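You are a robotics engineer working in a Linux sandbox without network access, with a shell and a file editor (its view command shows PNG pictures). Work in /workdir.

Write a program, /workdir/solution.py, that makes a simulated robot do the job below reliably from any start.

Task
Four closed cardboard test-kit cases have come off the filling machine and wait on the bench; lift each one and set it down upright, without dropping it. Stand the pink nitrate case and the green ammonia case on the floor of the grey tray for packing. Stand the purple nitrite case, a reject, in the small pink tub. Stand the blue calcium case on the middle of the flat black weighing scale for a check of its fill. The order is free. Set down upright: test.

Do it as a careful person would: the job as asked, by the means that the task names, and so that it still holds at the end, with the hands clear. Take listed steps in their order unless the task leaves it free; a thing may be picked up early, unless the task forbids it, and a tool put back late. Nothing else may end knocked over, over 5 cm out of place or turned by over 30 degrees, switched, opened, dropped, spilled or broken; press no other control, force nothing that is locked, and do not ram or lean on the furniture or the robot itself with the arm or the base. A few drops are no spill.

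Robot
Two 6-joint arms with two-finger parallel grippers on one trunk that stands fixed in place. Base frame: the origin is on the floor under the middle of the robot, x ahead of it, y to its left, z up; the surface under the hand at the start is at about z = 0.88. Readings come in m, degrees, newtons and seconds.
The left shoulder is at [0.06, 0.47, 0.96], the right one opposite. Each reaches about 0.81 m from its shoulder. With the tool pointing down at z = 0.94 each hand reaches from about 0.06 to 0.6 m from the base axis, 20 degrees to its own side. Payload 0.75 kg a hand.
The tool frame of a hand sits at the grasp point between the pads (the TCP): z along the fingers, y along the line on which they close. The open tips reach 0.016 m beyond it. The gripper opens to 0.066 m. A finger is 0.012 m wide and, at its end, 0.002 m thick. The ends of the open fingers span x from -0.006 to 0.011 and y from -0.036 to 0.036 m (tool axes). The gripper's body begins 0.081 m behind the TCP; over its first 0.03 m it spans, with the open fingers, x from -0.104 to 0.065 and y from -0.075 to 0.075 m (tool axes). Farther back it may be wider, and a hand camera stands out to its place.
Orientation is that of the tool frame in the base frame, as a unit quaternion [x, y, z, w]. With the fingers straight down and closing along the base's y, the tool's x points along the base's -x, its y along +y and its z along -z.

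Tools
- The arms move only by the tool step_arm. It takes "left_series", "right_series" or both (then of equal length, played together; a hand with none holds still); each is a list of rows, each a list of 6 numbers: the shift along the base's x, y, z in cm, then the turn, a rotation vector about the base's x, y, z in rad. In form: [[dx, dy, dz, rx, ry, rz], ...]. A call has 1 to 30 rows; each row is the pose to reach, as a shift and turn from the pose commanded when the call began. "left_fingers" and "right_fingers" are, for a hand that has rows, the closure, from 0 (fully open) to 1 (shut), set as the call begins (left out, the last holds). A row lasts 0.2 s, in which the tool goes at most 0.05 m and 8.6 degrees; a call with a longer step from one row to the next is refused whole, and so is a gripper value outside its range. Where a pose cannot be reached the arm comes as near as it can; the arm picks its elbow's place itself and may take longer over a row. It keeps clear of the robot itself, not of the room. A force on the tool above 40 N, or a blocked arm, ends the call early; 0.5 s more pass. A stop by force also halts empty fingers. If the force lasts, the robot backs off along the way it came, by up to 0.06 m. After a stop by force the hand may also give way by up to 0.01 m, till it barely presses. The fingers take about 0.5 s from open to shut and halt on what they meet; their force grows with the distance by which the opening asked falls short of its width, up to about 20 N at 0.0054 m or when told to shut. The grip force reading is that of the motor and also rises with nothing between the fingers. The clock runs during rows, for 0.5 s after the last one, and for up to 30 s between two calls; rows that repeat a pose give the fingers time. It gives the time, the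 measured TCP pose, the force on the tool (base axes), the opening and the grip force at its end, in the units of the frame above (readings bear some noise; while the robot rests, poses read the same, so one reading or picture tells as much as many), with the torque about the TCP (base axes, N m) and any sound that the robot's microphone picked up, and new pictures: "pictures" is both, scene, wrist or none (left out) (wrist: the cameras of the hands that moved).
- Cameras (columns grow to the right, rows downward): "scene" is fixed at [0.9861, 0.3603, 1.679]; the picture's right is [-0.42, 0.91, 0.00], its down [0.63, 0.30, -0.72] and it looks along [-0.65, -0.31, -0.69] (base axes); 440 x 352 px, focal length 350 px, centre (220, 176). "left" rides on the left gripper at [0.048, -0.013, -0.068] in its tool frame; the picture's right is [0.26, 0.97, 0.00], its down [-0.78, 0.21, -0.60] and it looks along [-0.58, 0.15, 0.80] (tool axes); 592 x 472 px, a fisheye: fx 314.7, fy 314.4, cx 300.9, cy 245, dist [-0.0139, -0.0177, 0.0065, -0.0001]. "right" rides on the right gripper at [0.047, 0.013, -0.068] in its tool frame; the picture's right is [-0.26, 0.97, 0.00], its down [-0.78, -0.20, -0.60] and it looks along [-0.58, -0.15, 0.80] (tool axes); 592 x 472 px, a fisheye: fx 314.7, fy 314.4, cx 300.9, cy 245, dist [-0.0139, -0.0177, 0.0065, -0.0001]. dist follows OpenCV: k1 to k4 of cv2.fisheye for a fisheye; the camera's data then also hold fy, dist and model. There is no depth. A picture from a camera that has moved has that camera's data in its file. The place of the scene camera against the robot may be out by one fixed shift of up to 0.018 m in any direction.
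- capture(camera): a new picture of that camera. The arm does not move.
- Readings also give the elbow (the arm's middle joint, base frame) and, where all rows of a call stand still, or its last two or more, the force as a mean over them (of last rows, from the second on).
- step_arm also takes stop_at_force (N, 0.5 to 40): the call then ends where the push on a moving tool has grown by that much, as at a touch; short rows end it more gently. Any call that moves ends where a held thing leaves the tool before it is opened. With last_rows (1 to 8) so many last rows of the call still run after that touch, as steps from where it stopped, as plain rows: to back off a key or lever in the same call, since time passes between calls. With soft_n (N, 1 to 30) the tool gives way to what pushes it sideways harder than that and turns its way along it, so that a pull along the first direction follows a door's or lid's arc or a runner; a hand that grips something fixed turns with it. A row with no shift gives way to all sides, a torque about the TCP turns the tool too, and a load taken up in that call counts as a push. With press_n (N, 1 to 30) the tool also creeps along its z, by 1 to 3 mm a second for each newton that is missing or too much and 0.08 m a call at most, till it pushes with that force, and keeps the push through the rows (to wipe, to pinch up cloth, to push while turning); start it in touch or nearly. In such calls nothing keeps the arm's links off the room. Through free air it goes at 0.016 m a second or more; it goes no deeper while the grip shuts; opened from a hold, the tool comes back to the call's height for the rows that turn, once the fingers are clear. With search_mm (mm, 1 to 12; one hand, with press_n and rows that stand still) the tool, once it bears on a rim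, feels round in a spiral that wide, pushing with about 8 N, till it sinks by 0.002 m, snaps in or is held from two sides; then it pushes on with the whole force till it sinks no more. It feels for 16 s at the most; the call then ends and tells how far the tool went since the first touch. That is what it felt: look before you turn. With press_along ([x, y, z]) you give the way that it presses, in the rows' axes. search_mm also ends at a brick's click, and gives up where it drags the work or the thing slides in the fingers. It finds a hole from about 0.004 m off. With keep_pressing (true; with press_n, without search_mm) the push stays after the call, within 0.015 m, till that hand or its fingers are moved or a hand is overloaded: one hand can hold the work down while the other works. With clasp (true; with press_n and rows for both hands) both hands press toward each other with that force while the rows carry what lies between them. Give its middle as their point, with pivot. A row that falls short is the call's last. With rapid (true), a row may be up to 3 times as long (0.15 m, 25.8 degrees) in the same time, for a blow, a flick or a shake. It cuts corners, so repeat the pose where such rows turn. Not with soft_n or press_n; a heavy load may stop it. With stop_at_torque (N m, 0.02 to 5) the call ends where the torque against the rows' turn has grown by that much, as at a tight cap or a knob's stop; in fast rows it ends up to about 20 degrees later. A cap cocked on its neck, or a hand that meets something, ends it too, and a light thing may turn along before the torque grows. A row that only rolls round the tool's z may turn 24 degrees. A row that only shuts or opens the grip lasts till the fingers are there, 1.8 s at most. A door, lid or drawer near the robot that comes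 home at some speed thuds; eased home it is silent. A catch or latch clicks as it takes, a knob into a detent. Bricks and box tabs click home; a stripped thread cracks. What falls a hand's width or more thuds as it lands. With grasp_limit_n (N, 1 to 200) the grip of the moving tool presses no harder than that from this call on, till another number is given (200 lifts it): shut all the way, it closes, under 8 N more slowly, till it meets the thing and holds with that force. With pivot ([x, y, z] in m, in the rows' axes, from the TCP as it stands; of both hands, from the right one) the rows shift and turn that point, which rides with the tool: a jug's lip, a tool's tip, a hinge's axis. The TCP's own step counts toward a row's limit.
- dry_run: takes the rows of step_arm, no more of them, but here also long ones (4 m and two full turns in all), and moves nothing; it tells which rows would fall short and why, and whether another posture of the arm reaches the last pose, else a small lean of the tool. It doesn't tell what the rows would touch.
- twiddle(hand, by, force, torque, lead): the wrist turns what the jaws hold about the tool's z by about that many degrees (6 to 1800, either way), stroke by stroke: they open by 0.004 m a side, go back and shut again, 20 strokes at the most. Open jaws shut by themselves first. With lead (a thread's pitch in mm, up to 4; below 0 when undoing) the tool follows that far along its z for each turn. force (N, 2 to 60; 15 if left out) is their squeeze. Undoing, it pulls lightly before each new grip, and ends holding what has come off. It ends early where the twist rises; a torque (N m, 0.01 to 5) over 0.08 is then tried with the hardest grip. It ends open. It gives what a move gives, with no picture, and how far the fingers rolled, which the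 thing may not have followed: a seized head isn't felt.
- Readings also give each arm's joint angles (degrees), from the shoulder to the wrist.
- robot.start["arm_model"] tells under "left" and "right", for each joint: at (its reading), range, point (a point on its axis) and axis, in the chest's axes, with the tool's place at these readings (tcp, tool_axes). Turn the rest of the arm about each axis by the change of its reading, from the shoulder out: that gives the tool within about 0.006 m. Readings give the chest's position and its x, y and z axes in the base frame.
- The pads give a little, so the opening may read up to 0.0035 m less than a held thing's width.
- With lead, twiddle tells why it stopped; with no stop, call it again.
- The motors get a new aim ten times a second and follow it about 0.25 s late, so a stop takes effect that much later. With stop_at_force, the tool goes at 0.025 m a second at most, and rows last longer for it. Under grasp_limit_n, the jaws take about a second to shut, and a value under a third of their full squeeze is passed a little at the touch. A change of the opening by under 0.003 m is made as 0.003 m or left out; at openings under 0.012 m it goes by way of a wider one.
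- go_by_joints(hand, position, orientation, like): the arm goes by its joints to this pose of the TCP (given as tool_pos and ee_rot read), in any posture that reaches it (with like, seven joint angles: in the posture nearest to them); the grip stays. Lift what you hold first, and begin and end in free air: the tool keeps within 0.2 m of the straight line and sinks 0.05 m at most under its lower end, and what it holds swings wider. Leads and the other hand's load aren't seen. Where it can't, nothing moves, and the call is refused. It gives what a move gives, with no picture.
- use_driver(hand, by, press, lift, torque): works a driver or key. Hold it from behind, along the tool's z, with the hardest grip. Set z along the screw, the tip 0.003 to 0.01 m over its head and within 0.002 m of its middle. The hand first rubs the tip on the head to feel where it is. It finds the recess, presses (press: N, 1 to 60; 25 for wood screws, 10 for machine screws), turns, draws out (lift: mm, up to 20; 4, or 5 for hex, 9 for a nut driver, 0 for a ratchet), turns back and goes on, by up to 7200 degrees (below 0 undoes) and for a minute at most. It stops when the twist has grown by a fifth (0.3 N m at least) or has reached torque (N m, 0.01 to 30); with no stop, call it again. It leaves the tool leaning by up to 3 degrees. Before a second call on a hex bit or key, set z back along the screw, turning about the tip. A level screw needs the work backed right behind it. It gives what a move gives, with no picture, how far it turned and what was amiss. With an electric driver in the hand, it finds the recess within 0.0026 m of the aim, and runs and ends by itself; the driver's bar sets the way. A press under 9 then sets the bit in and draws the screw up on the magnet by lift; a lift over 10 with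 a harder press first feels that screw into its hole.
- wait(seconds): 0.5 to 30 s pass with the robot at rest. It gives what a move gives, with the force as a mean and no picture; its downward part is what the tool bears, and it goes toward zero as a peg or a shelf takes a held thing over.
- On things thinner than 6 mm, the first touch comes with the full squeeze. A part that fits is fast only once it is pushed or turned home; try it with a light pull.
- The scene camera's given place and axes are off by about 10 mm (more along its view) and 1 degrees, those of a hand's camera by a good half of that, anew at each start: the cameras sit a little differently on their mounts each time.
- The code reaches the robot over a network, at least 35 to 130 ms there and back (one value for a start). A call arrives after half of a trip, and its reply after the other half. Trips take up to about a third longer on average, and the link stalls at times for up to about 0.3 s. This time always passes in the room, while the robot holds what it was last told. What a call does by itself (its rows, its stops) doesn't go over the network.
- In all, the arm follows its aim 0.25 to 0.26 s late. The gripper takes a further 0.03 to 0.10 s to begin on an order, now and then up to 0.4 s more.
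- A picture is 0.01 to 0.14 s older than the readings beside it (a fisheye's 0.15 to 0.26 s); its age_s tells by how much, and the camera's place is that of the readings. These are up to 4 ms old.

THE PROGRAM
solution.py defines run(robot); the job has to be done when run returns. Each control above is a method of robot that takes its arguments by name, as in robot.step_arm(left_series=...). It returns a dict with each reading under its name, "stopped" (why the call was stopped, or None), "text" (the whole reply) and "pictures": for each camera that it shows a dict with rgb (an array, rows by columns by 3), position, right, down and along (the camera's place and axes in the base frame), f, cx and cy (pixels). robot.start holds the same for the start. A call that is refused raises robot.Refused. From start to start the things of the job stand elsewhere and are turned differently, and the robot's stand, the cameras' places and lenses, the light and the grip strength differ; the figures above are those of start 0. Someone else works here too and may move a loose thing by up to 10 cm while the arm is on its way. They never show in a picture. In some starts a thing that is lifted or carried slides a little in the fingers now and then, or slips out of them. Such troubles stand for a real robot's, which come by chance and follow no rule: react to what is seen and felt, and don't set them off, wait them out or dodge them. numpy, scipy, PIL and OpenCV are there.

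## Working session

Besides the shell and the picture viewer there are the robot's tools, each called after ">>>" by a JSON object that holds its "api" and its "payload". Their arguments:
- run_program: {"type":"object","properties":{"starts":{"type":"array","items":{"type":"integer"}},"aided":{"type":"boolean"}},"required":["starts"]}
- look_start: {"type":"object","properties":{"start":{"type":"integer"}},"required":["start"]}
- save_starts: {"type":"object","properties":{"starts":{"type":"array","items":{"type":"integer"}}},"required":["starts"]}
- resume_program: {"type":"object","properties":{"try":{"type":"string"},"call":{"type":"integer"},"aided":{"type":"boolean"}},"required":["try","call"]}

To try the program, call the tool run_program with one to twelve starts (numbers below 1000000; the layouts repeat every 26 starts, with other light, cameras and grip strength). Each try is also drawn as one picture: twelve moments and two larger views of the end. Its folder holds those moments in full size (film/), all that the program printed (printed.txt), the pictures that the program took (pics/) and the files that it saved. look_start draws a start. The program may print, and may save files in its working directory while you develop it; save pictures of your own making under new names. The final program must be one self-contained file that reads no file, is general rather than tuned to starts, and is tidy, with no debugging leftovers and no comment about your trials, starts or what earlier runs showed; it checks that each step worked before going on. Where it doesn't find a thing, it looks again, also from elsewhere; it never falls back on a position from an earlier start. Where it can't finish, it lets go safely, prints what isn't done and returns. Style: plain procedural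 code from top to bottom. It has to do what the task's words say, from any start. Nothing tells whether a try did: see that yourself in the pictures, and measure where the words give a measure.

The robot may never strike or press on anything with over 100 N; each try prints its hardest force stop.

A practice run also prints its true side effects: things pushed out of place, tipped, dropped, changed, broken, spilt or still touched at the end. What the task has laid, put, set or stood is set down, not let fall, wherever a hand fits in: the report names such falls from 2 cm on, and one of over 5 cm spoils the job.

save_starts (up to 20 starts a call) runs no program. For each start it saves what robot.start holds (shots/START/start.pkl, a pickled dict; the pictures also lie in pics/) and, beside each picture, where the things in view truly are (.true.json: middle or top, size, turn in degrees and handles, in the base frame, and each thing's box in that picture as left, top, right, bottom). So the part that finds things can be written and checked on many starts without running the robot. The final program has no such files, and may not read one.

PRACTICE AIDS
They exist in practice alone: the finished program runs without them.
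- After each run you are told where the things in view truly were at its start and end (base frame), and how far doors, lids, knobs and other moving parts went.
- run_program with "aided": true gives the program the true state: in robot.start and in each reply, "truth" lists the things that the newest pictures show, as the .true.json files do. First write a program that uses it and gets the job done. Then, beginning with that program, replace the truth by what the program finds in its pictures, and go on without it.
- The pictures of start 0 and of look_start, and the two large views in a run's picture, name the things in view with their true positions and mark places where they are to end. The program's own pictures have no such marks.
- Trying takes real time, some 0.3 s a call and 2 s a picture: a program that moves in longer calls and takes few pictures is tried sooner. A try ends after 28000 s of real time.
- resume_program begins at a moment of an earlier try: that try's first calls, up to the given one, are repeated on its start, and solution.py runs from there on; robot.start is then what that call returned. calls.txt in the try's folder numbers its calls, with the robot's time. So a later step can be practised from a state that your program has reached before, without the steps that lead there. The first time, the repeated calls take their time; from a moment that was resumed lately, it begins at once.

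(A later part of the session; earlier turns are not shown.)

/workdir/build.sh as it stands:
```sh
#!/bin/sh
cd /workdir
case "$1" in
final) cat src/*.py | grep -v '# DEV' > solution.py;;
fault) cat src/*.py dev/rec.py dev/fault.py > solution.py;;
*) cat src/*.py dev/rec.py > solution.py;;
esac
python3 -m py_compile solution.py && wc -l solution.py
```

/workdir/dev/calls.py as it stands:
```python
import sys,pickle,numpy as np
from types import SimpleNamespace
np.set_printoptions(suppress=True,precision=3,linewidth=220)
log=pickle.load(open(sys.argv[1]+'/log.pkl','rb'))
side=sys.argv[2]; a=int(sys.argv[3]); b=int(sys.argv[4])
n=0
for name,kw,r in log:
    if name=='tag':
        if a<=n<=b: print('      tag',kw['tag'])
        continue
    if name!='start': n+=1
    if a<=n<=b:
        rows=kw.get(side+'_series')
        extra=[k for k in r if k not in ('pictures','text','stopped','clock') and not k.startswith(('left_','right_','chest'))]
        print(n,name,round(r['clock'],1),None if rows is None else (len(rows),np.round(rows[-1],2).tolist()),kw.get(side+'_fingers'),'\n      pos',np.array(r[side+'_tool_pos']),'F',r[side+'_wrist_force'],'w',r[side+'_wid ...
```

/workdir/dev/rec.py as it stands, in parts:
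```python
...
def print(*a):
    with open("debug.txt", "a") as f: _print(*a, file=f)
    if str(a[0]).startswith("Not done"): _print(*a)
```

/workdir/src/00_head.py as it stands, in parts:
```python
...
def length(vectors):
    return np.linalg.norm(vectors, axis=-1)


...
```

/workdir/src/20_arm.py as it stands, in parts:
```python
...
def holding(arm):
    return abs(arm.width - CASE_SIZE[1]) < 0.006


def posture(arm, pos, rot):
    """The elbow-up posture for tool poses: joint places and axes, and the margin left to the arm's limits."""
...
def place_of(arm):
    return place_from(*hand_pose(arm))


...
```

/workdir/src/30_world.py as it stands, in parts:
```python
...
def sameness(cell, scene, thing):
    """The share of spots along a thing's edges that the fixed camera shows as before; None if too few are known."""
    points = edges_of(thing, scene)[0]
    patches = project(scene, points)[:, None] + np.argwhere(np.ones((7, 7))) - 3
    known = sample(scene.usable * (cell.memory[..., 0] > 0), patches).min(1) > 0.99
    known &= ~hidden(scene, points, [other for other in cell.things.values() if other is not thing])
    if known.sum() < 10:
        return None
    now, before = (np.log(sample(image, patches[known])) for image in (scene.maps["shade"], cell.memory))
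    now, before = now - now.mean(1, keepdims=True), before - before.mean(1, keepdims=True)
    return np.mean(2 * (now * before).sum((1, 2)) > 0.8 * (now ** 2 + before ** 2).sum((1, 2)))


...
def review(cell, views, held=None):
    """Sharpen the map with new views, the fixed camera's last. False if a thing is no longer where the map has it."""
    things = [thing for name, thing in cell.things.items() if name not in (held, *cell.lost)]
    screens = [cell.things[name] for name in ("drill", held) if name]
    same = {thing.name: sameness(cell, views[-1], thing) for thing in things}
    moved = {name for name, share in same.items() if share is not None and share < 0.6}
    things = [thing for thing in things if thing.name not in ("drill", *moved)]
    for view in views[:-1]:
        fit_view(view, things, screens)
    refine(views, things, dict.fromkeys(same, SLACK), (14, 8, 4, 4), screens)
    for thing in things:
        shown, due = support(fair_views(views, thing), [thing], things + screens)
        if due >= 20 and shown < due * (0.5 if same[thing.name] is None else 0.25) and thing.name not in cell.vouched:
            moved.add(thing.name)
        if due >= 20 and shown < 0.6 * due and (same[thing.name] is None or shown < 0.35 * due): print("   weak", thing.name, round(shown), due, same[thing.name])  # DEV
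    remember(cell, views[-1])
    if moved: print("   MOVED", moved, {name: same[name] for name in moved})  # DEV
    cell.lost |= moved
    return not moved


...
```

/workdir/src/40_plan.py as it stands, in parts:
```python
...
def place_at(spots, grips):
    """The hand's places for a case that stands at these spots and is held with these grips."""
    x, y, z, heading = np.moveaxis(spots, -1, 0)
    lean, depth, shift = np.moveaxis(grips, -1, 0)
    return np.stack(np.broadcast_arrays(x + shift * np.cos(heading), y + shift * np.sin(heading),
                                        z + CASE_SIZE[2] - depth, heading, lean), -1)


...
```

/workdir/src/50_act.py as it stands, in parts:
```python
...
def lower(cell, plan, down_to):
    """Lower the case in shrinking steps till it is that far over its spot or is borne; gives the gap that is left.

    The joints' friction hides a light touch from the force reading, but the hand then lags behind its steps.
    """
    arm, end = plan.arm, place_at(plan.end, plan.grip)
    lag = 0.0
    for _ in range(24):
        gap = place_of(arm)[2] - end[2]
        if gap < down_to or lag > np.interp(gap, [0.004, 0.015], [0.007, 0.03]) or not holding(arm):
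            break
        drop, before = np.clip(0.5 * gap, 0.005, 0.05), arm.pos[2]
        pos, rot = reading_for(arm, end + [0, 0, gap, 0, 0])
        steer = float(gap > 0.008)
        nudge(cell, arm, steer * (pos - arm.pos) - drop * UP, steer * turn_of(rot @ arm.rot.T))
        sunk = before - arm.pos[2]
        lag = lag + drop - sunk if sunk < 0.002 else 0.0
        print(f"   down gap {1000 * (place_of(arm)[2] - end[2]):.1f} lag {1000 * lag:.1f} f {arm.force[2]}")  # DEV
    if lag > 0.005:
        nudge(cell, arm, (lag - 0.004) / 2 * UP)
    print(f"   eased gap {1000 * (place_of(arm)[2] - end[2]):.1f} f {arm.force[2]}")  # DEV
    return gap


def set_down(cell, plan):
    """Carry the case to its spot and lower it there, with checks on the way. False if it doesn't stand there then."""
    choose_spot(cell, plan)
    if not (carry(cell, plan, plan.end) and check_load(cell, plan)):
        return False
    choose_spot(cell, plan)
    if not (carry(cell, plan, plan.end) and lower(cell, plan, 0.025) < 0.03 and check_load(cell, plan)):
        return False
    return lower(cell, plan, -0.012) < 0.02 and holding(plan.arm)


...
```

```bash
cd /workdir && python3 - <<'EOF'
def sub(f,a,b):
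    t=open(f).read(); assert t.count(a)==1,(f,a); open(f,'w').write(t.replace(a,b))
f='src/30_world.py'
sub(f,'''    return np.mean(2 * (now * before).sum((1, 2)) > 0.8 * (now ** 2 + before ** 2).sum((1, 2)))
''','''    common, contrast = 2 * (now * before).sum((1, 2)), (now ** 2 + before ** 2).sum((1, 2))
    alike = (common > 0.7 * contrast)[contrast > 0.15]
    return alike.mean() if len(alike) >= 10 else None
''')
sub(f,'''The share of spots along a thing's edges that the fixed camera shows as before; None if too few are known.''',
 '''The share of distinct spots along a thing's edges that the fixed camera shows as before; None if too few.''')
sub(f,'''    moved = {name for name, share in same.items() if share is not None and share < 0.6}
''','''    moved = {name for name, share in same.items() if share is not None and share < (0.4 if name in cell.vouched else 0.6)}
''')
f='src/50_act.py'
sub(f,'''but the hand then lags behind its steps.
    """
    arm, end = plan.arm, place_at(plan.end, plan.grip)
    lag = 0.0
''','''but the hand then lags behind its steps.
    A nearly straight arm lags more, and would answer sideways corrections with jumps in height.
    """
    arm, end = plan.arm, place_at(plan.end, plan.grip)
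    straight = length(posture(arm, arm.pos, arm.rot).wrist - arm.shoulder) > 0.92 * (arm.upper + arm.fore)
    most_lag, steer_above = (0.045, 0.05) if straight else (0.03, 0.008)
    lag = 0.0
''')
sub(f,'[0.007, 0.03]) or not holding(arm)','[0.007, most_lag]) or not holding(arm)')
sub(f,'steer = float(gap > 0.008)','steer = float(gap > steer_above)')
sub(f,'lag = lag + drop - sunk if sunk','lag = lag + drop - max(sunk, 0) if sunk')
sub(f,'''  # DEV
    return gap
''','''  # DEV
    return place_of(arm)[2] - end[2]
''')
sub(f,'return lower(cell, plan, -0.012) < 0.02 and','return lower(cell, plan, -0.012) < 0.015 and')
EOF
cat > dev/downs.py <<'EOF'
import sys,re
for r in sys.argv[1:]:
    t=open(r+'/debug.txt').read()
    for m in re.finditer(r'^calcium (\w+) (\S+) \[(.*?)\] \[.*?\] \[(.*?)\] (\w+)\n((?:  .*\n)*)',t,re.M):
        seq=re.findall(r'(down|eased) gap (\S+)(?: lag (\S+))?',m[6])
        print(r[5:],m[1][0],m[2],' '.join(m[3].split()),'|',' '.join(('E' if a=='eased' else '')+str(round(float(g)))+(f'({round(float(l))})' if l and float(l)>0 else '') for a,g,l in seq))
EOF
./build.sh
```

```text
1406 solution.py
```

>>> {"api": "run_program", "payload": {"starts": [173,199,160,174,181,177,164,169]}}

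```text
start 173: the program ran to its end; ended at 249 s after 134 calls; force stops 0; side effects: none; picture: runs/014_start173/film.png
truly, at the start (base frame, m): nitrate test kit middle [0.369, -0.401, 0.94], turned -55.0 degrees; grey tray top [0.444, -0.087, 0.883], turned -86.0 degrees; ammonia test kit middle [0.352, 0.179, 0.94], turned -64.0 degrees; nitrite test kit middle [0.351, 0.421, 0.94], turned 165.0 degrees; pink tub top [0.516, 0.249, 0.883], turned -104.0 degrees; calcium test kit middle [0.509, -0.301, 0.94], turned -19.0 degrees; bench scale pan top [0.672, -0.05, 0.898], turned 90.0 degrees; grey tray middle [0.444, -0.087, 0.93], turned -86.0 degrees; pink tub middle [0.516, 0.249, 0.92], turned -104.0 degrees; pencil middle [0.58, -0.22, 0.884], turned 95.0 degrees; assembly bench third drawer middle [0.495, -0.295, 0.768], slid to 0.0 (shut 0.0, open 0.34); assembly bench second drawer middle [0.495, 0.195, 0.768], slid to 0.0 (shut 0.0, open 0.34); drill driver direction switch middle [0.672, 0.238, 1.044], slid to -0.005 (shut -0.005, open 0.005); drill driver middle [0.678, 0.244, 1.02], turned -15.0 degrees; bench scale middle [0.69, -0.05, 0.889], turned 90.0 degrees; drill driver trigger middle [0.684, 0.264, 1.033], slid to -0.0 (shut 0.0, open 0.008)
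truly, at the end (base frame, m): nitrate test kit middle [0.446, -0.142, 0.944], turned 5.0 degrees; grey tray top [0.444, -0.087, 0.883], turned -86.0 degrees; ammonia test kit middle [0.424, -0.034, 0.944], turned -65.0 degrees; nitrite test kit middle [0.518, 0.248, 0.944], turned 77.0 degrees; pink tub top [0.516, 0.249, 0.883], turned -104.0 degrees; calcium test kit middle [0.669, -0.049, 0.958], turned 32.0 degrees; bench scale pan top [0.672, -0.05, 0.898], turned 90.0 degrees; pink tub middle [0.516, 0.249, 0.92], turned -104.0 degrees
truly, parts that move: assembly bench third drawer slides from 0 (shut) to 340 (open) mm: 0 at the start, 0 to 0 on the way, 0 at the end; assembly bench second drawer slides from 0 (shut) to 340 (open) mm: 0 at the start, 0 to 0 on the way, 0 at the end; drill driver direction switch slides from -5 (shut) to 5 (open) mm: -5 at the start, -5 to -5 on the way, -5 at the end; drill driver trigger slides from 0 (shut) to 8 (open) mm: -0 at the start, -0 to -0 on the way, -0 at the end; drill driver chuck turns from 0 (shut) to 360 (open) degrees: 0 at the start, 0 to 0 on the way, 0 at the end; assembly bench fourth drawer slides from 0 (shut) to 340 (open) mm: 0 at the start, 0 to 0 on the way, 0 at the end; spare ball valve handle turns from 0 (shut) to 90 (open) degrees: 0 at the start, 0 to 0 on the way, 0 at the end; bench scale tare button slides from 0 (shut) to 2 (open) mm: -0 at the start, -0 to -0 on the way, -0 at the end

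start 199: the program ran to its end; ended at 248 s after 133 calls; force stops 1, the hardest at 40 N; side effects: none; picture: runs/014_start199/film.png
truly, at the start (base frame, m): nitrate test kit middle [0.369, -0.401, 0.94], turned -55.0 degrees; grey tray top [0.444, -0.087, 0.883], turned -86.0 degrees; ammonia test kit middle [0.352, 0.179, 0.94], turned -64.0 degrees; nitrite test kit middle [0.351, 0.421, 0.94], turned 165.0 degrees; pink tub top [0.516, 0.249, 0.883], turned -104.0 degrees; calcium test kit middle [0.509, -0.301, 0.94], turned -18.0 degrees; bench scale pan top [0.672, -0.05, 0.898], turned 90.0 degrees; grey tray middle [0.444, -0.087, 0.93], turned -86.0 degrees; pink tub middle [0.516, 0.249, 0.92], turned -104.0 degrees; pencil middle [0.58, -0.22, 0.884], turned 95.0 degrees; assembly bench second drawer middle [0.495, 0.195, 0.768], slid to 0.0 (shut 0.0, open 0.34); drill driver direction switch middle [0.671, 0.238, 1.044], slid to -0.005 (shut -0.005, open 0.005); drill driver middle [0.678, 0.244, 1.02], turned -15.0 degrees; assembly bench third drawer middle [0.495, -0.295, 0.768], slid to 0.0 (shut 0.0, open 0.34); drill driver trigger middle [0.684, 0.265, 1.033], slid to -0.0 (shut 0.0, open 0.008)
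truly, at the end (base frame, m): nitrate test kit middle [0.446, -0.143, 0.944], turned 5.0 degrees; ammonia test kit middle [0.419, -0.03, 0.944], turned -76.0 degrees; nitrite test kit middle [0.52, 0.248, 0.944], turned 78.0 degrees; pink tub top [0.516, 0.249, 0.883], turned -104.0 degrees; calcium test kit middle [0.665, -0.044, 0.958], turned 31.0 degrees; bench scale pan top [0.672, -0.05, 0.898], turned 90.0 degrees; pink tub middle [0.516, 0.249, 0.92], turned -104.0 degrees
truly, parts that move: assembly bench second drawer slides from 0 (shut) to 340 (open) mm: 0 at the start, 0 to 0 on the way, 0 at the end; drill driver direction switch slides from -5 (shut) to 5 (open) mm: -5 at the start, -5 to -5 on the way, -5 at the end; assembly bench third drawer slides from 0 (shut) to 340 (open) mm: 0 at the start, 0 to 0 on the way, 0 at the end; drill driver trigger slides from 0 (shut) to 8 (open) mm: -0 at the start, -0 to -0 on the way, -0 at the end; drill driver chuck turns from 0 (shut) to 360 (open) degrees: 0 at the start, 0 to 0 on the way, 0 at the end; assembly bench fourth drawer slides from 0 (shut) to 340 (open) mm: 0 at the start, 0 to 0 on the way, 0 at the end; spare ball valve handle turns from 0 (shut) to 90 (open) degrees: 0 at the start, 0 to 0 on the way, 0 at the end; moisture meter power switch turns from -7 (shut) to 7 (open) degrees: -7 at the start, -7 to -7 on the way, -7 at the end

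start 160: the program ran to its end; ended at 258 s after 141 calls; force stops 3, the hardest at 40 N; side effects: none; picture: runs/014_start160/film.png
truly, at the start (base frame, m): nitrate test kit middle [0.292, -0.301, 0.94], turned 11.0 degrees; grey tray top [0.365, 0.05, 0.883], turned -1.0 degrees; ammonia test kit middle [0.276, 0.301, 0.94], turned -69.0 degrees; nitrite test kit middle [0.377, 0.473, 0.94], turned 144.0 degrees; pink tub top [0.442, 0.298, 0.883], turned 178.0 degrees; calcium test kit middle [0.488, -0.165, 0.94], turned -48.0 degrees; bench scale pan top [0.622, 0.05, 0.898], turned 90.0 degrees; grey tray middle [0.365, 0.05, 0.93], turned -1.0 degrees; pink tub middle [0.442, 0.298, 0.92], turned 178.0 degrees; pencil middle [0.532, -0.12, 0.884], turned 97.0 degrees; drill driver direction switch middle [0.621, 0.338, 1.044], slid to -0.005 (shut -0.005, open 0.005); drill driver middle [0.628, 0.344, 1.02], turned -15.0 degrees; drill driver trigger middle [0.634, 0.365, 1.033], slid to -0.0 (shut 0.0, open 0.008); assembly bench third drawer middle [0.445, -0.195, 0.768], slid to 0.0 (shut 0.0, open 0.34); assembly bench second drawer middle [0.445, 0.295, 0.768], slid to 0.0 (shut 0.0, open 0.34); bench scale middle [0.64, 0.05, 0.889], turned 90.0 degrees
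truly, at the end (base frame, m): nitrate test kit middle [0.425, 0.052, 0.944], turned 68.0 degrees; grey tray top [0.365, 0.05, 0.883], turned -1.0 degrees; ammonia test kit middle [0.309, 0.05, 0.944], turned -92.0 degrees; nitrite test kit middle [0.449, 0.295, 0.944], turned 178.0 degrees; calcium test kit middle [0.627, 0.048, 0.958], turned 40.0 degrees; pink tub middle [0.446, 0.298, 0.92], turned 178.0 degrees; drill driver direction switch middle [0.621, 0.338, 1.044], slid to -0.005 (shut -0.005, open 0.005); drill driver middle [0.628, 0.344, 1.02], turned -15.0 degrees; drill driver trigger middle [0.634, 0.365, 1.033], slid to -0.0 (shut 0.0, open 0.008); drill driver chuck middle [0.652, 0.432, 1.08], turned to 0.0 degrees (shut 0.0, open 360.0); grey tray middle [0.365, 0.05, 0.93], turned -1.0 degrees
truly, parts that move: drill driver direction switch slides from -5 (shut) to 5 (open) mm: -5 at the start, -5 to -5 on the way, -5 at the end; drill driver trigger slides from 0 (shut) to 8 (open) mm: -0 at the start, -0 to -0 on the way, -0 at the end; assembly bench third drawer slides from 0 (shut) to 340 (open) mm: 0 at the start, 0 to 0 on the way, 0 at the end; assembly bench second drawer slides from 0 (shut) to 340 (open) mm: 0 at the start, 0 to 0 on the way, 0 at the end; drill driver chuck turns from 0 (shut) to 360 (open) degrees: 0 at the start, 0 to 0 on the way, 0 at the end; bench scale tare button slides from 0 (shut) to 2 (open) mm: -0 at the start, -0 to -0 on the way, -0 at the end; drill driver battery release button slides from 0 (shut) to 4 (open) mm: -0 at the start, -0 to -0 on the way, -0 at the end; assembly bench fourth drawer slides from 0 (shut) to 340 (open) mm: 0 at the start, 0 to 0 on the way, 0 at the end

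start 174: the program ran to its end; ended at 249 s after 129 calls; force stops 0; side effects: none; picture: runs/014_start174/film.png
truly, at the start (base frame, m): nitrate test kit middle [0.318, -0.296, 0.94], turned -131.0 degrees; grey tray top [0.359, -0.004, 0.883], turned -89.0 degrees; ammonia test kit middle [0.298, 0.206, 0.94], turned 133.0 degrees; nitrite test kit middle [0.319, 0.406, 0.94], turned 98.0 degrees; pink tub top [0.463, 0.276, 0.883], turned -175.0 degrees; calcium test kit middle [0.455, -0.343, 0.94], turned 15.0 degrees; bench scale pan top [0.622, 0.0, 0.898], turned 90.0 degrees; grey tray middle [0.359, -0.004, 0.93], turned -89.0 degrees; pink tub middle [0.463, 0.276, 0.92], turned -175.0 degrees; drill driver direction switch middle [0.622, 0.288, 1.044], slid to -0.005 (shut -0.005, open 0.005); pencil middle [0.53, -0.17, 0.884], turned 95.0 degrees; drill driver middle [0.628, 0.294, 1.02], turned -15.0 degrees; drill driver trigger middle [0.634, 0.314, 1.033], slid to -0.0 (shut 0.0, open 0.008); assembly bench second drawer middle [0.445, 0.245, 0.768], slid to 0.0 (shut 0.0, open 0.34); drill battery middle [0.633, 0.312, 0.905], turned -15.0 degrees; drill driver chuck middle [0.652, 0.382, 1.08], turned to 0.0 degrees (shut 0.0, open 360.0)
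truly, at the end (base frame, m): nitrate test kit middle [0.361, -0.063, 0.944], turned -179.0 degrees; grey tray top [0.359, -0.004, 0.883], turned -89.0 degrees; ammonia test kit middle [0.36, 0.056, 0.944], turned -180.0 degrees; nitrite test kit middle [0.466, 0.277, 0.944], turned -176.0 degrees; calcium test kit middle [0.618, 0.0, 0.958], turned 40.0 degrees; pink tub middle [0.465, 0.275, 0.92], turned -175.0 degrees; drill driver direction switch middle [0.622, 0.288, 1.044], slid to -0.005 (shut -0.005, open 0.005); drill driver chuck middle [0.652, 0.382, 1.08], turned to 0.0 degrees (shut 0.0, open 360.0); drill driver middle [0.628, 0.294, 1.02], turned -15.0 degrees; drill driver trigger middle [0.634, 0.314, 1.033], slid to -0.0 (shut 0.0, open 0.008)
truly, parts that move: drill driver direction switch slides from -5 (shut) to 5 (open) mm: -5 at the start, -5 to -5 on the way, -5 at the end; drill driver trigger slides from 0 (shut) to 8 (open) mm: -0 at the start, -0 to -0 on the way, -0 at the end; assembly bench second drawer slides from 0 (shut) to 340 (open) mm: 0 at the start, 0 to 0 on the way, 0 at the end; drill driver chuck turns from 0 (shut) to 360 (open) degrees: 0 at the start, 0 to 0 on the way, 0 at the end; drill driver battery release button slides from 0 (shut) to 4 (open) mm: -0 at the start, -0 to -0 on the way, -0 at the end; assembly bench third drawer slides from 0 (shut) to 340 (open) mm: 0 at the start, 0 to 0 on the way, 0 at the end; bench scale tare button slides from 0 (shut) to 2 (open) mm: -0 at the start, -0 to -0 on the way, -0 at the end; assembly bench first drawer slides from 0 (shut) to 340 (open) mm: 0 at the start, 0 to 0 on the way, 0 at the end

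start 181: the program ran to its end; ended at 305 s after 167 calls; force stops 0; side effects: none; picture: runs/014_start181/film.png
truly, at the start (base frame, m): nitrate test kit middle [0.327, -0.358, 0.94], turned -150.0 degrees; grey tray top [0.37, -0.009, 0.883], turned 105.0 degrees; ammonia test kit middle [0.309, 0.234, 0.94], turned 89.0 degrees; nitrite test kit middle [0.293, 0.434, 0.94], turned -52.0 degrees; calcium test kit middle [0.508, -0.355, 0.94], turned -165.0 degrees; bench scale pan top [0.622, 0.0, 0.898], turned 90.0 degrees; grey tray middle [0.37, -0.009, 0.93], turned 105.0 degrees; pink tub middle [0.458, 0.339, 0.92], turned 3.0 degrees; drill driver direction switch middle [0.622, 0.288, 1.044], slid to -0.005 (shut -0.005, open 0.005); pencil middle [0.53, -0.17, 0.884], turned 95.0 degrees; drill driver middle [0.628, 0.294, 1.02], turned -15.0 degrees; drill driver trigger middle [0.634, 0.314, 1.033], slid to -0.0 (shut 0.0, open 0.008); assembly bench second drawer middle [0.445, 0.245, 0.768], slid to 0.0 (shut 0.0, open 0.34); assembly bench third drawer middle [0.445, -0.245, 0.768], slid to 0.0 (shut 0.0, open 0.34); drill battery middle [0.633, 0.312, 0.905], turned -15.0 degrees; drill driver chuck middle [0.652, 0.382, 1.08], turned to 0.0 degrees (shut 0.0, open 360.0)
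truly, at the end (base frame, m): nitrate test kit middle [0.387, -0.065, 0.944], turned -165.0 degrees; grey tray top [0.371, -0.009, 0.883], turned 105.0 degrees; ammonia test kit middle [0.356, 0.046, 0.944], turned -176.0 degrees; nitrite test kit middle [0.46, 0.341, 0.944], turned 3.0 degrees; calcium test kit middle [0.623, 0.002, 0.958], turned -120.0 degrees; pink tub middle [0.46, 0.338, 0.92], turned 3.0 degrees; drill driver direction switch middle [0.622, 0.288, 1.044], slid to -0.005 (shut -0.005, open 0.005); drill driver chuck middle [0.652, 0.382, 1.08], turned to 0.0 degrees (shut 0.0, open 360.0); drill driver middle [0.628, 0.294, 1.02], turned -15.0 degrees; drill driver trigger middle [0.634, 0.314, 1.033], slid to -0.0 (shut 0.0, open 0.008)
truly, parts that move: drill driver direction switch slides from -5 (shut) to 5 (open) mm: -5 at the start, -5 to -5 on the way, -5 at the end; drill driver trigger slides from 0 (shut) to 8 (open) mm: -0 at the start, -0 to -0 on the way, -0 at the end; assembly bench second drawer slides from 0 (shut) to 340 (open) mm: 0 at the start, 0 to 0 on the way, 0 at the end; assembly bench third drawer slides from 0 (shut) to 340 (open) mm: 0 at the start, 0 to 0 on the way, 0 at the end; drill driver chuck turns from 0 (shut) to 360 (open) degrees: 0 at the start, 0 to 0 on the way, 0 at the end; assembly bench fourth drawer slides from 0 (shut) to 340 (open) mm: 0 at the start, 0 to 0 on the way, 0 at the end; spare ball valve handle turns from 0 (shut) to 90 (open) degrees: 0 at the start, 0 to 0 on the way, 0 at the end; bench scale tare button slides from 0 (shut) to 2 (open) mm: -0 at the start, -0 to -0 on the way, -0 at the end

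start 177: the program ran to its end; ended at 263 s after 136 calls; force stops 1, the hardest at 40 N; side effects: none; picture: runs/014_start177/film.png
truly, at the start (base frame, m): nitrate test kit middle [0.361, -0.262, 0.94], turned 99.0 degrees; grey tray top [0.381, 0.033, 0.883], turned 85.0 degrees; ammonia test kit middle [0.287, 0.293, 0.94], turned -28.0 degrees; nitrite test kit middle [0.286, 0.382, 0.94], turned 170.0 degrees; pink tub top [0.425, 0.337, 0.883], turned -95.0 degrees; calcium test kit middle [0.494, -0.305, 0.94], turned 164.0 degrees; bench scale pan top [0.622, 0.05, 0.898], turned 90.0 degrees; grey tray middle [0.381, 0.033, 0.93], turned 85.0 degrees; pink tub middle [0.425, 0.337, 0.92], turned -95.0 degrees; pencil middle [0.53, -0.12, 0.884], turned 95.0 degrees; drill driver direction switch middle [0.622, 0.338, 1.044], slid to -0.005 (shut -0.005, open 0.005); drill driver middle [0.628, 0.344, 1.02], turned -15.0 degrees; assembly bench third drawer middle [0.445, -0.195, 0.768], slid to 0.0 (shut 0.0, open 0.34); drill driver trigger middle [0.634, 0.364, 1.033], slid to -0.0 (shut 0.0, open 0.008); assembly bench second drawer middle [0.445, 0.295, 0.768], slid to 0.0 (shut 0.0, open 0.34); bench scale middle [0.64, 0.05, 0.889], turned 90.0 degrees
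truly, at the end (base frame, m): nitrate test kit middle [0.375, -0.026, 0.944], turned -165.0 degrees; grey tray top [0.381, 0.033, 0.883], turned 85.0 degrees; ammonia test kit middle [0.387, 0.092, 0.944], turned -5.0 degrees; nitrite test kit middle [0.426, 0.338, 0.944], turned 86.0 degrees; pink tub top [0.426, 0.337, 0.883], turned -95.0 degrees; calcium test kit middle [0.626, 0.049, 0.958], turned -130.0 degrees; bench scale pan top [0.622, 0.05, 0.898], turned 90.0 degrees; pink tub middle [0.426, 0.337, 0.92], turned -95.0 degrees; drill driver direction switch middle [0.622, 0.338, 1.044], slid to -0.005 (shut -0.005, open 0.005); drill driver middle [0.628, 0.344, 1.02], turned -15.0 degrees; drill driver trigger middle [0.634, 0.364, 1.033], slid to -0.0 (shut 0.0, open 0.008); drill driver chuck middle [0.652, 0.432, 1.08], turned to 0.0 degrees (shut 0.0, open 360.0)
truly, parts that move: drill driver direction switch slides from -5 (shut) to 5 (open) mm: -5 at the start, -5 to -5 on the way, -5 at the end; assembly bench third drawer slides from 0 (shut) to 340 (open) mm: 0 at the start, 0 to 0 on the way, 0 at the end; drill driver trigger slides from 0 (shut) to 8 (open) mm: -0 at the start, -0 to -0 on the way, -0 at the end; assembly bench second drawer slides from 0 (shut) to 340 (open) mm: 0 at the start, 0 to 0 on the way, 0 at the end; drill driver chuck turns from 0 (shut) to 360 (open) degrees: 0 at the start, 0 to 0 on the way, 0 at the end; bench scale tare button slides from 0 (shut) to 2 (open) mm: -0 at the start, -0 to -0 on the way, -0 at the end; assembly bench fourth drawer slides from 0 (shut) to 340 (open) mm: 0 at the start, 0 to 0 on the way, 0 at the end; spare ball valve handle turns from 0 (shut) to 90 (open) degrees: 0 at the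 start, 0 to 0 on the way, 0 at the end

start 164: the program ran to its end; ended at 264 s after 142 calls; force stops 0; side effects: none; picture: runs/014_start164/film.png
truly, at the start (base frame, m): nitrate test kit middle [0.4, -0.359, 0.94], turned -35.0 degrees; grey tray top [0.421, -0.08, 0.883], turned 88.0 degrees; ammonia test kit middle [0.35, 0.17, 0.94], turned 90.0 degrees; nitrite test kit middle [0.434, 0.336, 0.94], turned 177.0 degrees; pink tub top [0.5, 0.2, 0.883], turned -180.0 degrees; calcium test kit middle [0.529, -0.413, 0.94], turned -64.0 degrees; bench scale pan top [0.672, -0.05, 0.898], turned 90.0 degrees; grey tray middle [0.421, -0.08, 0.93], turned 88.0 degrees; pink tub middle [0.5, 0.2, 0.92], turned -180.0 degrees; pencil middle [0.58, -0.22, 0.884], turned 95.0 degrees; assembly bench third drawer middle [0.495, -0.295, 0.768], slid to 0.0 (shut 0.0, open 0.34); assembly bench second drawer middle [0.495, 0.195, 0.768], slid to 0.0 (shut 0.0, open 0.34); drill driver direction switch middle [0.672, 0.238, 1.044], slid to -0.005 (shut -0.005, open 0.005); drill driver middle [0.678, 0.244, 1.02], turned -15.0 degrees
truly, at the end (base frame, m): nitrate test kit middle [0.421, -0.138, 0.944], turned -2.0 degrees; grey tray top [0.421, -0.08, 0.883], turned 88.0 degrees; ammonia test kit middle [0.424, -0.024, 0.944], turned 147.0 degrees; nitrite test kit middle [0.501, 0.201, 0.944], turned -179.0 degrees; pink tub top [0.501, 0.199, 0.883], turned 180.0 degrees; calcium test kit middle [0.67, -0.052, 0.958], turned 39.0 degrees; bench scale pan top [0.672, -0.05, 0.898], turned 90.0 degrees; pink tub middle [0.501, 0.199, 0.92], turned 180.0 degrees
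truly, parts that move: assembly bench third drawer slides from 0 (shut) to 340 (open) mm: 0 at the start, 0 to 0 on the way, 0 at the end; assembly bench second drawer slides from 0 (shut) to 340 (open) mm: 0 at the start, 0 to 0 on the way, 0 at the end; drill driver direction switch slides from -5 (shut) to 5 (open) mm: -5 at the start, -5 to -5 on the way, -5 at the end; drill driver chuck turns from 0 (shut) to 360 (open) degrees: 0 at the start, 0 to 0 on the way, 0 at the end; drill driver trigger slides from 0 (shut) to 8 (open) mm: -0 at the start, -0 to -0 on the way, -0 at the end; spare ball valve handle turns from 0 (shut) to 90 (open) degrees: 0 at the start, 0 to 0 on the way, 0 at the end; assembly bench fourth drawer slides from 0 (shut) to 340 (open) mm: 0 at the start, 0 to 0 on the way, 0 at the end; bench scale tare button slides from 0 (shut) to 2 (open) mm: -0 at the start, -0 to -0 on the way, -0 at the end

start 169: the program ran to its end; ended at 258 s after 134 calls; force stops 1, the hardest at 40 N; side effects: none; picture: runs/014_start169/film.png
truly, at the start (base frame, m): nitrate test kit middle [0.371, -0.33, 0.94], turned 48.0 degrees; grey tray top [0.4, 0.0, 0.883], turned 90.0 degrees; ammonia test kit middle [0.269, 0.294, 0.94], turned 91.0 degrees; nitrite test kit middle [0.301, 0.411, 0.94], turned -146.0 degrees; pink tub top [0.467, 0.268, 0.883], turned -6.0 degrees; calcium test kit middle [0.437, -0.217, 0.94], turned -125.0 degrees; bench scale pan top [0.622, 0.0, 0.898], turned 90.0 degrees; grey tray middle [0.4, 0.0, 0.93], turned 90.0 degrees; pink tub middle [0.467, 0.268, 0.92], turned -6.0 degrees; pencil middle [0.53, -0.17, 0.884], turned 95.0 degrees; drill driver direction switch middle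 [0.621, 0.288, 1.044], slid to -0.005 (shut -0.005, open 0.005); drill driver middle [0.628, 0.294, 1.02], turned -15.0 degrees; drill driver trigger middle [0.634, 0.315, 1.033], slid to -0.0 (shut 0.0, open 0.008); assembly bench second drawer middle [0.445, 0.245, 0.768], slid to 0.0 (shut 0.0, open 0.34); assembly bench third drawer middle [0.445, -0.245, 0.768], slid to 0.0 (shut 0.0, open 0.34); drill driver chuck middle [0.652, 0.382, 1.08], turned to 0.0 degrees (shut 0.0, open 360.0)
truly, at the end (base frame, m): nitrate test kit middle [0.402, -0.059, 0.944], turned 0.0 degrees; grey tray top [0.401, 0.001, 0.883], turned 90.0 degrees; ammonia test kit middle [0.402, 0.06, 0.944], turned -10.0 degrees; nitrite test kit middle [0.472, 0.267, 0.944], turned 175.0 degrees; calcium test kit middle [0.62, -0.001, 0.958], turned -129.0 degrees; pink tub middle [0.469, 0.268, 0.92], turned -6.0 degrees; drill driver direction switch middle [0.621, 0.288, 1.044], slid to -0.005 (shut -0.005, open 0.005); drill driver chuck middle [0.652, 0.382, 1.08], turned to 0.0 degrees (shut 0.0, open 360.0); drill driver middle [0.628, 0.294, 1.02], turned -15.0 degrees; drill driver trigger middle [0.634, 0.315, 1.033], slid to -0.0 (shut 0.0, open 0.008)
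truly, parts that move: drill driver direction switch slides from -5 (shut) to 5 (open) mm: -5 at the start, -5 to -5 on the way, -5 at the end; drill driver trigger slides from 0 (shut) to 8 (open) mm: -0 at the start, -0 to -0 on the way, -0 at the end; assembly bench second drawer slides from 0 (shut) to 340 (open) mm: 0 at the start, 0 to 0 on the way, 0 at the end; assembly bench third drawer slides from 0 (shut) to 340 (open) mm: 0 at the start, 0 to 0 on the way, 0 at the end; drill driver chuck turns from 0 (shut) to 360 (open) degrees: 0 at the start, 0 to 0 on the way, 0 at the end; drill driver battery release button slides from 0 (shut) to 4 (open) mm: -0 at the start, -0 to -0 on the way, -0 at the end; spare ball valve handle turns from 0 (shut) to 90 (open) degrees: 0 at the start, 0 to 0 on the way, 0 at the end; assembly bench fourth drawer slides from 0 (shut) to 340 (open) mm: 0 at the start, 0 to 0 on the way, 0 at the end
```

```bash
cd /workdir && python3 dev/sum.py runs/014_*; python3 dev/downs.py runs/014_*; echo; cut -c1-150 runs/014_start181/debug.txt | sed -n '/^calcium/,$p'
```

```text
start160 ammonia/l0.5 nitrite/l0.6 nitrate/r1.5 calcium/r6.4 gaps [2, 2, 1, 0] low [17, 23, 22, 23]
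       cut stopped in row 4 (right hand): the force on the tool passed its limit at 40 N (the readings are from after
       cut stopped in row 5 (right hand): the force on the tool passed its limit at 40 N (the readings are from after
start164 nitrate/r0.4 calcium/r1.2 nitrite/l0.8 ammonia/l1.3 gaps [2, 2, 4, 5] low [17, 24, 24, 13]
start169 nitrate/r0.5 calcium/r1.3 ammonia/l0.6 nitrite/l0.6 gaps [0, 0, 2, 1] low [21, 10, 18, 25]
start173 nitrate/r0.4 nitrite/l0.7 ammonia/l1.4 calcium/r15.7 gaps [3, 3, 4, 5] low [23, 18, 16, 22]
       grip calcium plan [ 50.  20. -22.] [[50.0, 23.0, -21.0], [50.0, 23.0, -21.0], [45.0, 25.0, -20.0]]
start174 nitrate/r0.5 ammonia/l0.6 nitrite/l0.6 calcium/r3.7 gaps [3, 2, 2, 2] low [23, 15, 22, 2]
       grip calcium plan [ 45.  28. -22.] [[45.0, 29.0, -22.0], [46.0, 28.0, -22.0], [40.0, 30.0, -19.0]]
start177 nitrate/r0.7 calcium/r2.0 ammonia/l1.8 nitrite/l0.7 gaps [1, 2, 2, 1] low [24, 11, 18, 22]
start181 nitrate/r0.4 ammonia/l0.6 nitrite/l0.6 calcium/r6.3 calcium/r1.4 gaps [1, 3, 1, 0, -1] low [19, 21, 24, 17, 18]
       grip calcium plan [ 45.  28. -22.] [[41.0, 29.0, -18.0], [41.0, 30.0, -18.0], [45.0, 28.0, -19.0]]
start199 nitrate/r0.4 nitrite/l0.7 ammonia/l1.4 calcium/r6.0 gaps [3, 2, 3, 4] low [15, 20, 20, 13]
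       cut stopped in row 5 (right hand): the force on the tool passed its limit at 40 N (the readings are from after
014_start160 r 6.4 1.134 0.014 0. | E23 2 0 0(5) 0(10) E0
014_start164 r 1.2 1.047 0.028 0. | 24 E24 9 5 2 2(4) 2(9) E2
014_start169 r 1.3 0.96 0.028 0. | 30(15) 10 E10 5 0 0(5) 0(10) E0
014_start173 r 15.7 0.873 0.02 -0.022 | E22 28(12) 19 17(8) 8 5 5(4) 5(9) E5
014_start174 r 3.7 0.785 0.028 -0.022 | 2 E2 3(4) 2(9) E2
014_start177 r 2.0 1.047 0.028 -0.022 | 11 E11 2 2(5) 2(10) E2
014_start181 r 6.3 0.785 0.028 -0.022 | 112 65 33 17 E17 3 1 0(3) 0(8) E0
014_start181 r 1.4 1.047 0.028 0. | 18 E18 6 -1 -1(5) -1(10) E-1
014_start199 r 6.0 1.047 0.014 0. | E13 16(8) 12 4 4(5) 4(10) E4

calcium right 6.3 [ 0.785  0.028 -0.022] [ 0.506 -0.36   0.88   0.245] [ 0.622 -0.003  0.898  0.694] False
  close in 0.88 126
  close in 0.99 143
  closed 0.0444
   grip [ 40.9  29.4 -18.4] 4 0.84 114.0
   spot False 32000000.0 [ 0.622 -0.003  0.898  0.687]
   spot True 0.4 [ 0.509 -0.36   0.88   0.349]
   grip [ 40.9  29.6 -18.1] 4 0.87 114.0
   spot True 0.3 [ 0.509 -0.36   0.88   0.524]
   down gap 112.2 lag 0.0 f 5.7
   down gap 65.0 lag 0.0 f 7.1
   down gap 33.0 lag 0.0 f 5.9
   down gap 17.0 lag 0.0 f 4.9
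   eased gap 17.0 f 4.9
   grip [ 45.   28.2 -19.3] 8 0.98 52.0
   down gap 3.4 lag 0.0 f 4.1
   down gap 1.4 lag 0.0 f 5.1
   down gap -0.2 lag 3.4 f 7.9
   down gap -0.5 lag 8.1 f 12.4
   eased gap -0.5 f 6.9
calcium right 1.4 [1.047 0.028 0.   ] [ 0.509 -0.36   0.88   0.532] [ 0.622 -0.003  0.898  1.039] False
  close in 0.85 103
  close in 0.98 118
  closed 0.0444
   grip [59.8 26.8  1.9] 1 1.0 32.0
   spot False 0.3 [ 0.622 -0.003  0.898  1.034]
   grip [60.  26.7  1.8] 5 1.0 32.0
   spot False 0.3 [ 0.621 -0.003  0.898  1.037]
   down gap 18.3 lag 0.0 f 3.7
   eased gap 18.3 f 3.7
   grip [60.3 26.5  1.8] 6 1.0 33.0
   down gap 5.8 lag 0.0 f 2.2
   down gap -0.9 lag 0.0 f 5.4
   down gap -0.9 lag 4.9 f 6.9
   down gap -1.2 lag 9.6 f 7.2
   eased gap -1.2 f 3.3
```

```bash
cd /workdir && for s in 160 169 177 199; do echo "== $s"; python3 dev/calls.py runs/014_start$s right 0 200 | grep -B2 -A2 'stopped in row' | grep -v '^--' | grep -v tag | cut -c1-175; done
```

```text
== 160
== 169
== 177
== 199Traceback (most recent call last):
  File "/workdir/dev/calls.py", line 15, in <module>
    print(n,name,round(r['clock'],1),None if rows is None else (len(rows),np.round(rows[-1],2).tolist()),kw.get(side+'_fingers'),'\n      pos',np.array(r[side+'_tool_pos']),'F',r[side+'_wrist_force'],'w',r[side+'_width'],'q',r.get(side+'_joint angles'),'elb',r.get(side+'_elbow'),r['stopped'] and r['stopped'][:70],extra)
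                       ~^^^^^^^^^
KeyError: 'clock'
Traceback (most recent call last):
  File "/workdir/dev/calls.py", line 15, in <module>
    print(n,name,round(r['clock'],1),None if rows is None else (len(rows),np.round(rows[-1],2).tolist()),kw.get(side+'_fingers'),'\n      pos',np.array(r[side+'_tool_pos']),'F',r[side+'_wrist_force'],'w',r[side+'_width'],'q',r.get(side+'_joint angles'),'elb',r.get(side+'_elbow'),r['stopped'] and r['stopped'][:70],extra)
                       ~^^^^^^^^^
KeyError: 'clock'
Traceback (most recent call last):
  File "/workdir/dev/calls.py", line 15, in <module>
    print(n,name,round(r['clock'],1),None if rows is None else (len(rows),np.round(rows[-1],2).tolist()),kw.get(side+'_fingers'),'\n      pos',np.array(r[side+'_tool_pos']),'F',r[side+'_wrist_force'],'w',r[side+'_width'],'q',r.get(side+'_joint angles'),'elb',r.get(side+'_elbow'),r['stopped'] and r['stopped'][:70],extra)
                       ~^^^^^^^^^
KeyError: 'clock'
Traceback (most recent call last):
  File "/workdir/dev/calls.py", line 15, in <module>
    print(n,name,round(r['clock'],1),None if rows is None else (len(rows),np.round(rows[-1],2).tolist()),kw.get(side+'_fingers'),'\n      pos',np.array(r[side+'_tool_pos']),'F',r[side+'_wrist_force'],'w',r[side+'_width'],'q',r.get(side+'_joint angles'),'elb',r.get(side+'_elbow'),r['stopped'] and r['stopped'][:70],extra)
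                       ~^^^^^^^^^
KeyError: 'clock'
```

View /workdir/runs/014_start160/film.png

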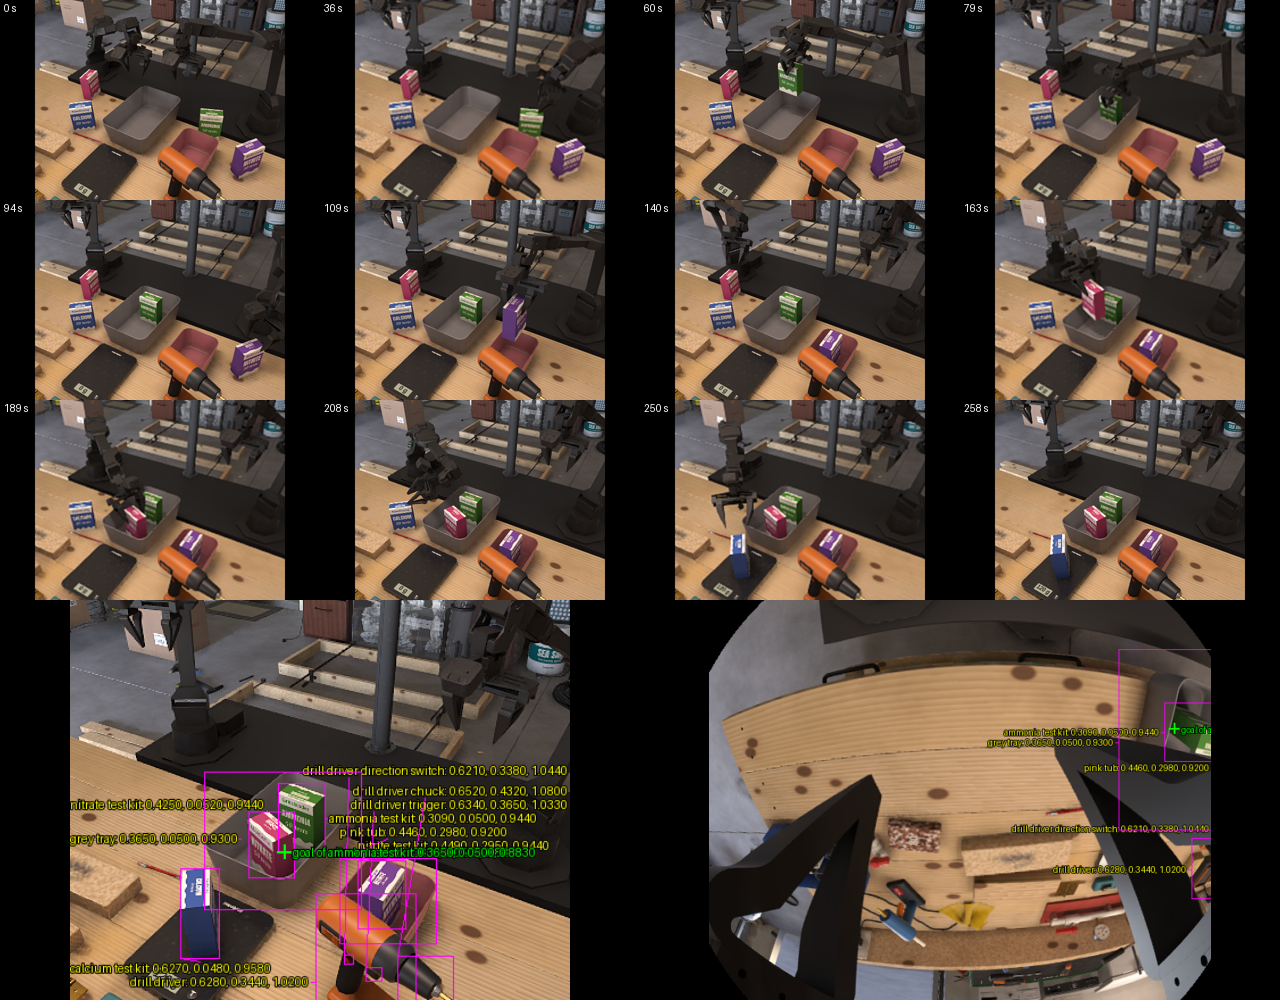

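```bash
cd /workdir && for s in 160 169 177 199; do echo "== $s"; python3 dev/calls.py runs/014_start$s right 1 200 | grep -v ' tag ' | grep -B3 -A2 'stopped in row' | cut -c1-165; done
```

```text
== 160
== 169
== 177
== 199Traceback (most recent call last):
  File "/workdir/dev/calls.py", line 15, in <module>
    print(n,name,round(r['clock'],1),None if rows is None else (len(rows),np.round(rows[-1],2).tolist()),kw.get(side+'_fingers'),'\n      pos',np.array(r[side+'_tool_pos']),'F',r[side+'_wrist_force'],'w',r[side+'_width'],'q',r.get(side+'_joint angles'),'elb',r.get(side+'_elbow'),r['stopped'] and r['stopped'][:70],extra)
                       ~^^^^^^^^^
KeyError: 'clock'
Traceback (most recent call last):
  File "/workdir/dev/calls.py", line 15, in <module>
    print(n,name,round(r['clock'],1),None if rows is None else (len(rows),np.round(rows[-1],2).tolist()),kw.get(side+'_fingers'),'\n      pos',np.array(r[side+'_tool_pos']),'F',r[side+'_wrist_force'],'w',r[side+'_width'],'q',r.get(side+'_joint angles'),'elb',r.get(side+'_elbow'),r['stopped'] and r['stopped'][:70],extra)
                       ~^^^^^^^^^
KeyError: 'clock'
Traceback (most recent call last):
  File "/workdir/dev/calls.py", line 15, in <module>
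    print(n,name,round(r['clock'],1),None if rows is None else (len(rows),np.round(rows[-1],2).tolist()),kw.get(side+'_fingers'),'\n      pos',np.array(r[side+'_tool_pos']),'F',r[side+'_wrist_force'],'w',r[side+'_width'],'q',r.get(side+'_joint angles'),'elb',r.get(side+'_elbow'),r['stopped'] and r['stopped'][:70],extra)
                       ~^^^^^^^^^
KeyError: 'clock'
Traceback (most recent call last):
  File "/workdir/dev/calls.py", line 15, in <module>
    print(n,name,round(r['clock'],1),None if rows is None else (len(rows),np.round(rows[-1],2).tolist()),kw.get(side+'_fingers'),'\n      pos',np.array(r[side+'_tool_pos']),'F',r[side+'_wrist_force'],'w',r[side+'_width'],'q',r.get(side+'_joint angles'),'elb',r.get(side+'_elbow'),r['stopped'] and r['stopped'][:70],extra)
                       ~^^^^^^^^^
KeyError: 'clock'
```

```bash
cd /workdir && sed -i "s/^    if a<=n<=b:$/    if a<=n<=b and 'clock' in r:/" dev/calls.py && for s in 160 169 177 199; do echo "== $s"; python3 dev/calls.py runs/014_start$s right 1 200 | grep -v ' tag ' | grep -B3 -A2 'stopped in row' | cut -c1-150; done
```

```text
== 160
86 step_arm 165.4 (3, [-0.14, -0.44, 1.21, 0.01, -0.01, -0.0]) None 
      pos [0.424 0.055 1.102] F [22.4, 29.7, 12.6] w 0.0445 q [52.7, 39.6, 0.0, 29.8, 8.8, 73.4, -13.8] elb [0.2039, -0.2811, 1.153] None ["right join
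87 step_arm 166.2 (3, [-0.22, -0.34, 1.1, 0.02, -0.01, -0.0]) None 
      pos [0.423 0.054 1.103] F [5.3, 7.2, 5.9] w 0.0445 q [52.6, 39.4, 0.0, 29.9, 9.1, 73.4, -14.1] elb [0.2041, -0.2819, 1.1542] stopped in row 2 (r
88 step_arm 167.0 (1, [0.0, 0.0, 0.0, 0.0, 0.0, 0.0]) None 
      pos [0.423 0.054 1.103] F [4.4, 6.3, 5.2] w 0.0445 q [52.6, 39.4, 0.0, 29.9, 9.1, 73.4, -14.1] elb [0.2041, -0.2819, 1.1542] None ["left joints 
--
135 step_arm 243.9 (4, [0.0, 0.0, 0.0, 0.0, 0.0, 0.0]) 0.0 
      pos [0.619 0.052 1.011] F [8.5, 8.2, 2.7] w 0.066 q [44.1, 56.1, 0.0, 31.7, -9.5, 26.0, 10.4] elb [0.2631, -0.2741, 1.078] None ["right joints a
136 step_arm 245.2 (18, [-5.0, -4.17, 6.49, 0.0, 0.0, 0.0]) None 
      pos [0.615 0.048 0.994] F [-14.4, -16.0, -0.9] w 0.066 q [44.1, 55.0, 0.0, 35.6, -9.9, 25.4, 11.0] elb [0.2609, -0.2749, 1.0828] stopped in row 
137 step_arm 246.6 (17, [-4.62, -3.78, 8.23, 0.03, -0.03, 0.01]) None 
      pos [0.613 0.046 0.99 ] F [-13.4, -14.7, -0.8] w 0.066 q [44.2, 54.1, 0.0, 37.7, -10.6, 25.1, 11.7] elb [0.2587, -0.2761, 1.088] stopped in row 
138 step_arm 250.3 (16, [-4.38, -3.55, 8.6, 0.04, -0.04, 0.01]) None 
      pos [0.575 0.014 1.058] F [21.7, 22.4, 3.8] w 0.066 q [44.4, 36.6, 0.0, 57.9, -12.3, 20.8, 13.5] elb [0.2219, -0.311, 1.1651] None ["right joint
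== 169
63 step_arm 126.2 (4, [-0.12, -0.16, 1.61, 0.01, -0.02, 0.0]) None 
      pos [ 0.622 -0.004  1.026] F [-4.1, -1.0, -9.6] w 0.0443 q [36.5, 52.9, 0.0, 27.8, 16.0, 46.7, -18.3] elb [0.2812, -0.3059, 1.093] None ["right 
64 step_arm 127.3 (3, [0.0, 0.0, -1.5, 0.0, 0.0, 0.0]) None 
      pos [ 0.621 -0.004  1.026] F [-28.7, -21.3, -8.6] w 0.0443 q [36.5, 51.8, 0.0, 30.0, 16.4, 45.4, -19.0] elb [0.279, -0.308, 1.099] stopped in ro
65 step_arm 128.5 (3, [0.0, 0.0, -1.52, 0.0, 0.0, 0.0]) None 
      pos [ 0.622 -0.004  1.007] F [16.3, 10.8, 4.5] w 0.0443 q [36.5, 51.8, 0.0, 33.7, 17.2, 42.3, -20.2] elb [0.279, -0.308, 1.099] None ["right joi
== 177
70 step_arm 135.6 (1, [0.0, 0.0, 0.0, 0.0, 0.0, 0.0]) None 
      pos [0.607 0.037 1.   ] F [26.0, 20.3, 2.7] w 0.0443 q [40.8, 53.8, 0.0, 33.4, 13.3, 35.3, -19.0] elb [0.27, -0.289, 1.089] None ["left joints a
71 step_arm 138.0 (2, [0.0, 0.0, -0.55, 0.0, 0.0, 0.0]) None 
      pos [0.607 0.036 0.992] F [13.2, 11.5, 4.3] w 0.0443 q [40.8, 53.6, 0.0, 35.3, 13.8, 33.7, -19.6] elb [0.2699, -0.2891, 1.0899] stopped in row 2
72 step_arm 138.9 (2, [0.0, 0.0, -0.5, 0.0, 0.0, 0.0]) None 
      pos [0.608 0.037 0.991] F [25.1, 20.1, 7.9] w 0.0443 q [40.8, 53.5, 0.0, 36.0, 14.3, 32.4, -20.2] elb [0.269, -0.2889, 1.0911] None ["right join
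== 199
128 step_arm 235.9 (4, [0.0, 0.0, 0.0, 0.0, 0.0, 0.0]) 0.0 
      pos [ 0.673 -0.052  1.002] F [11.3, 9.9, 3.4] w 0.066 q [35.7, 52.4, 0.0, 35.1, -8.9, 35.3, 7.9] elb [0.2829, -0.31, 1.096] None ["right joints 
129 step_arm 237.3 (17, [-5.51, -3.3, 6.58, -0.01, -0.0, -0.0]) None 
      pos [ 0.668 -0.055  0.993] F [-22.0, -17.6, -4.8] w 0.066 q [35.7, 51.0, 0.0, 38.9, -9.3, 34.2, 8.2] elb [0.2799, -0.312, 1.1031] stopped in row
130 step_arm 241.0 (16, [-5.07, -2.94, 7.47, 0.01, -0.02, -0.0]) None 
      pos [ 0.623 -0.082  1.052] F [23.1, 16.7, 3.6] w 0.066 q [36.3, 34.4, 0.0, 57.9, -11.7, 32.0, 10.5] elb [0.236, -0.34, 1.174] None ["right joint
```

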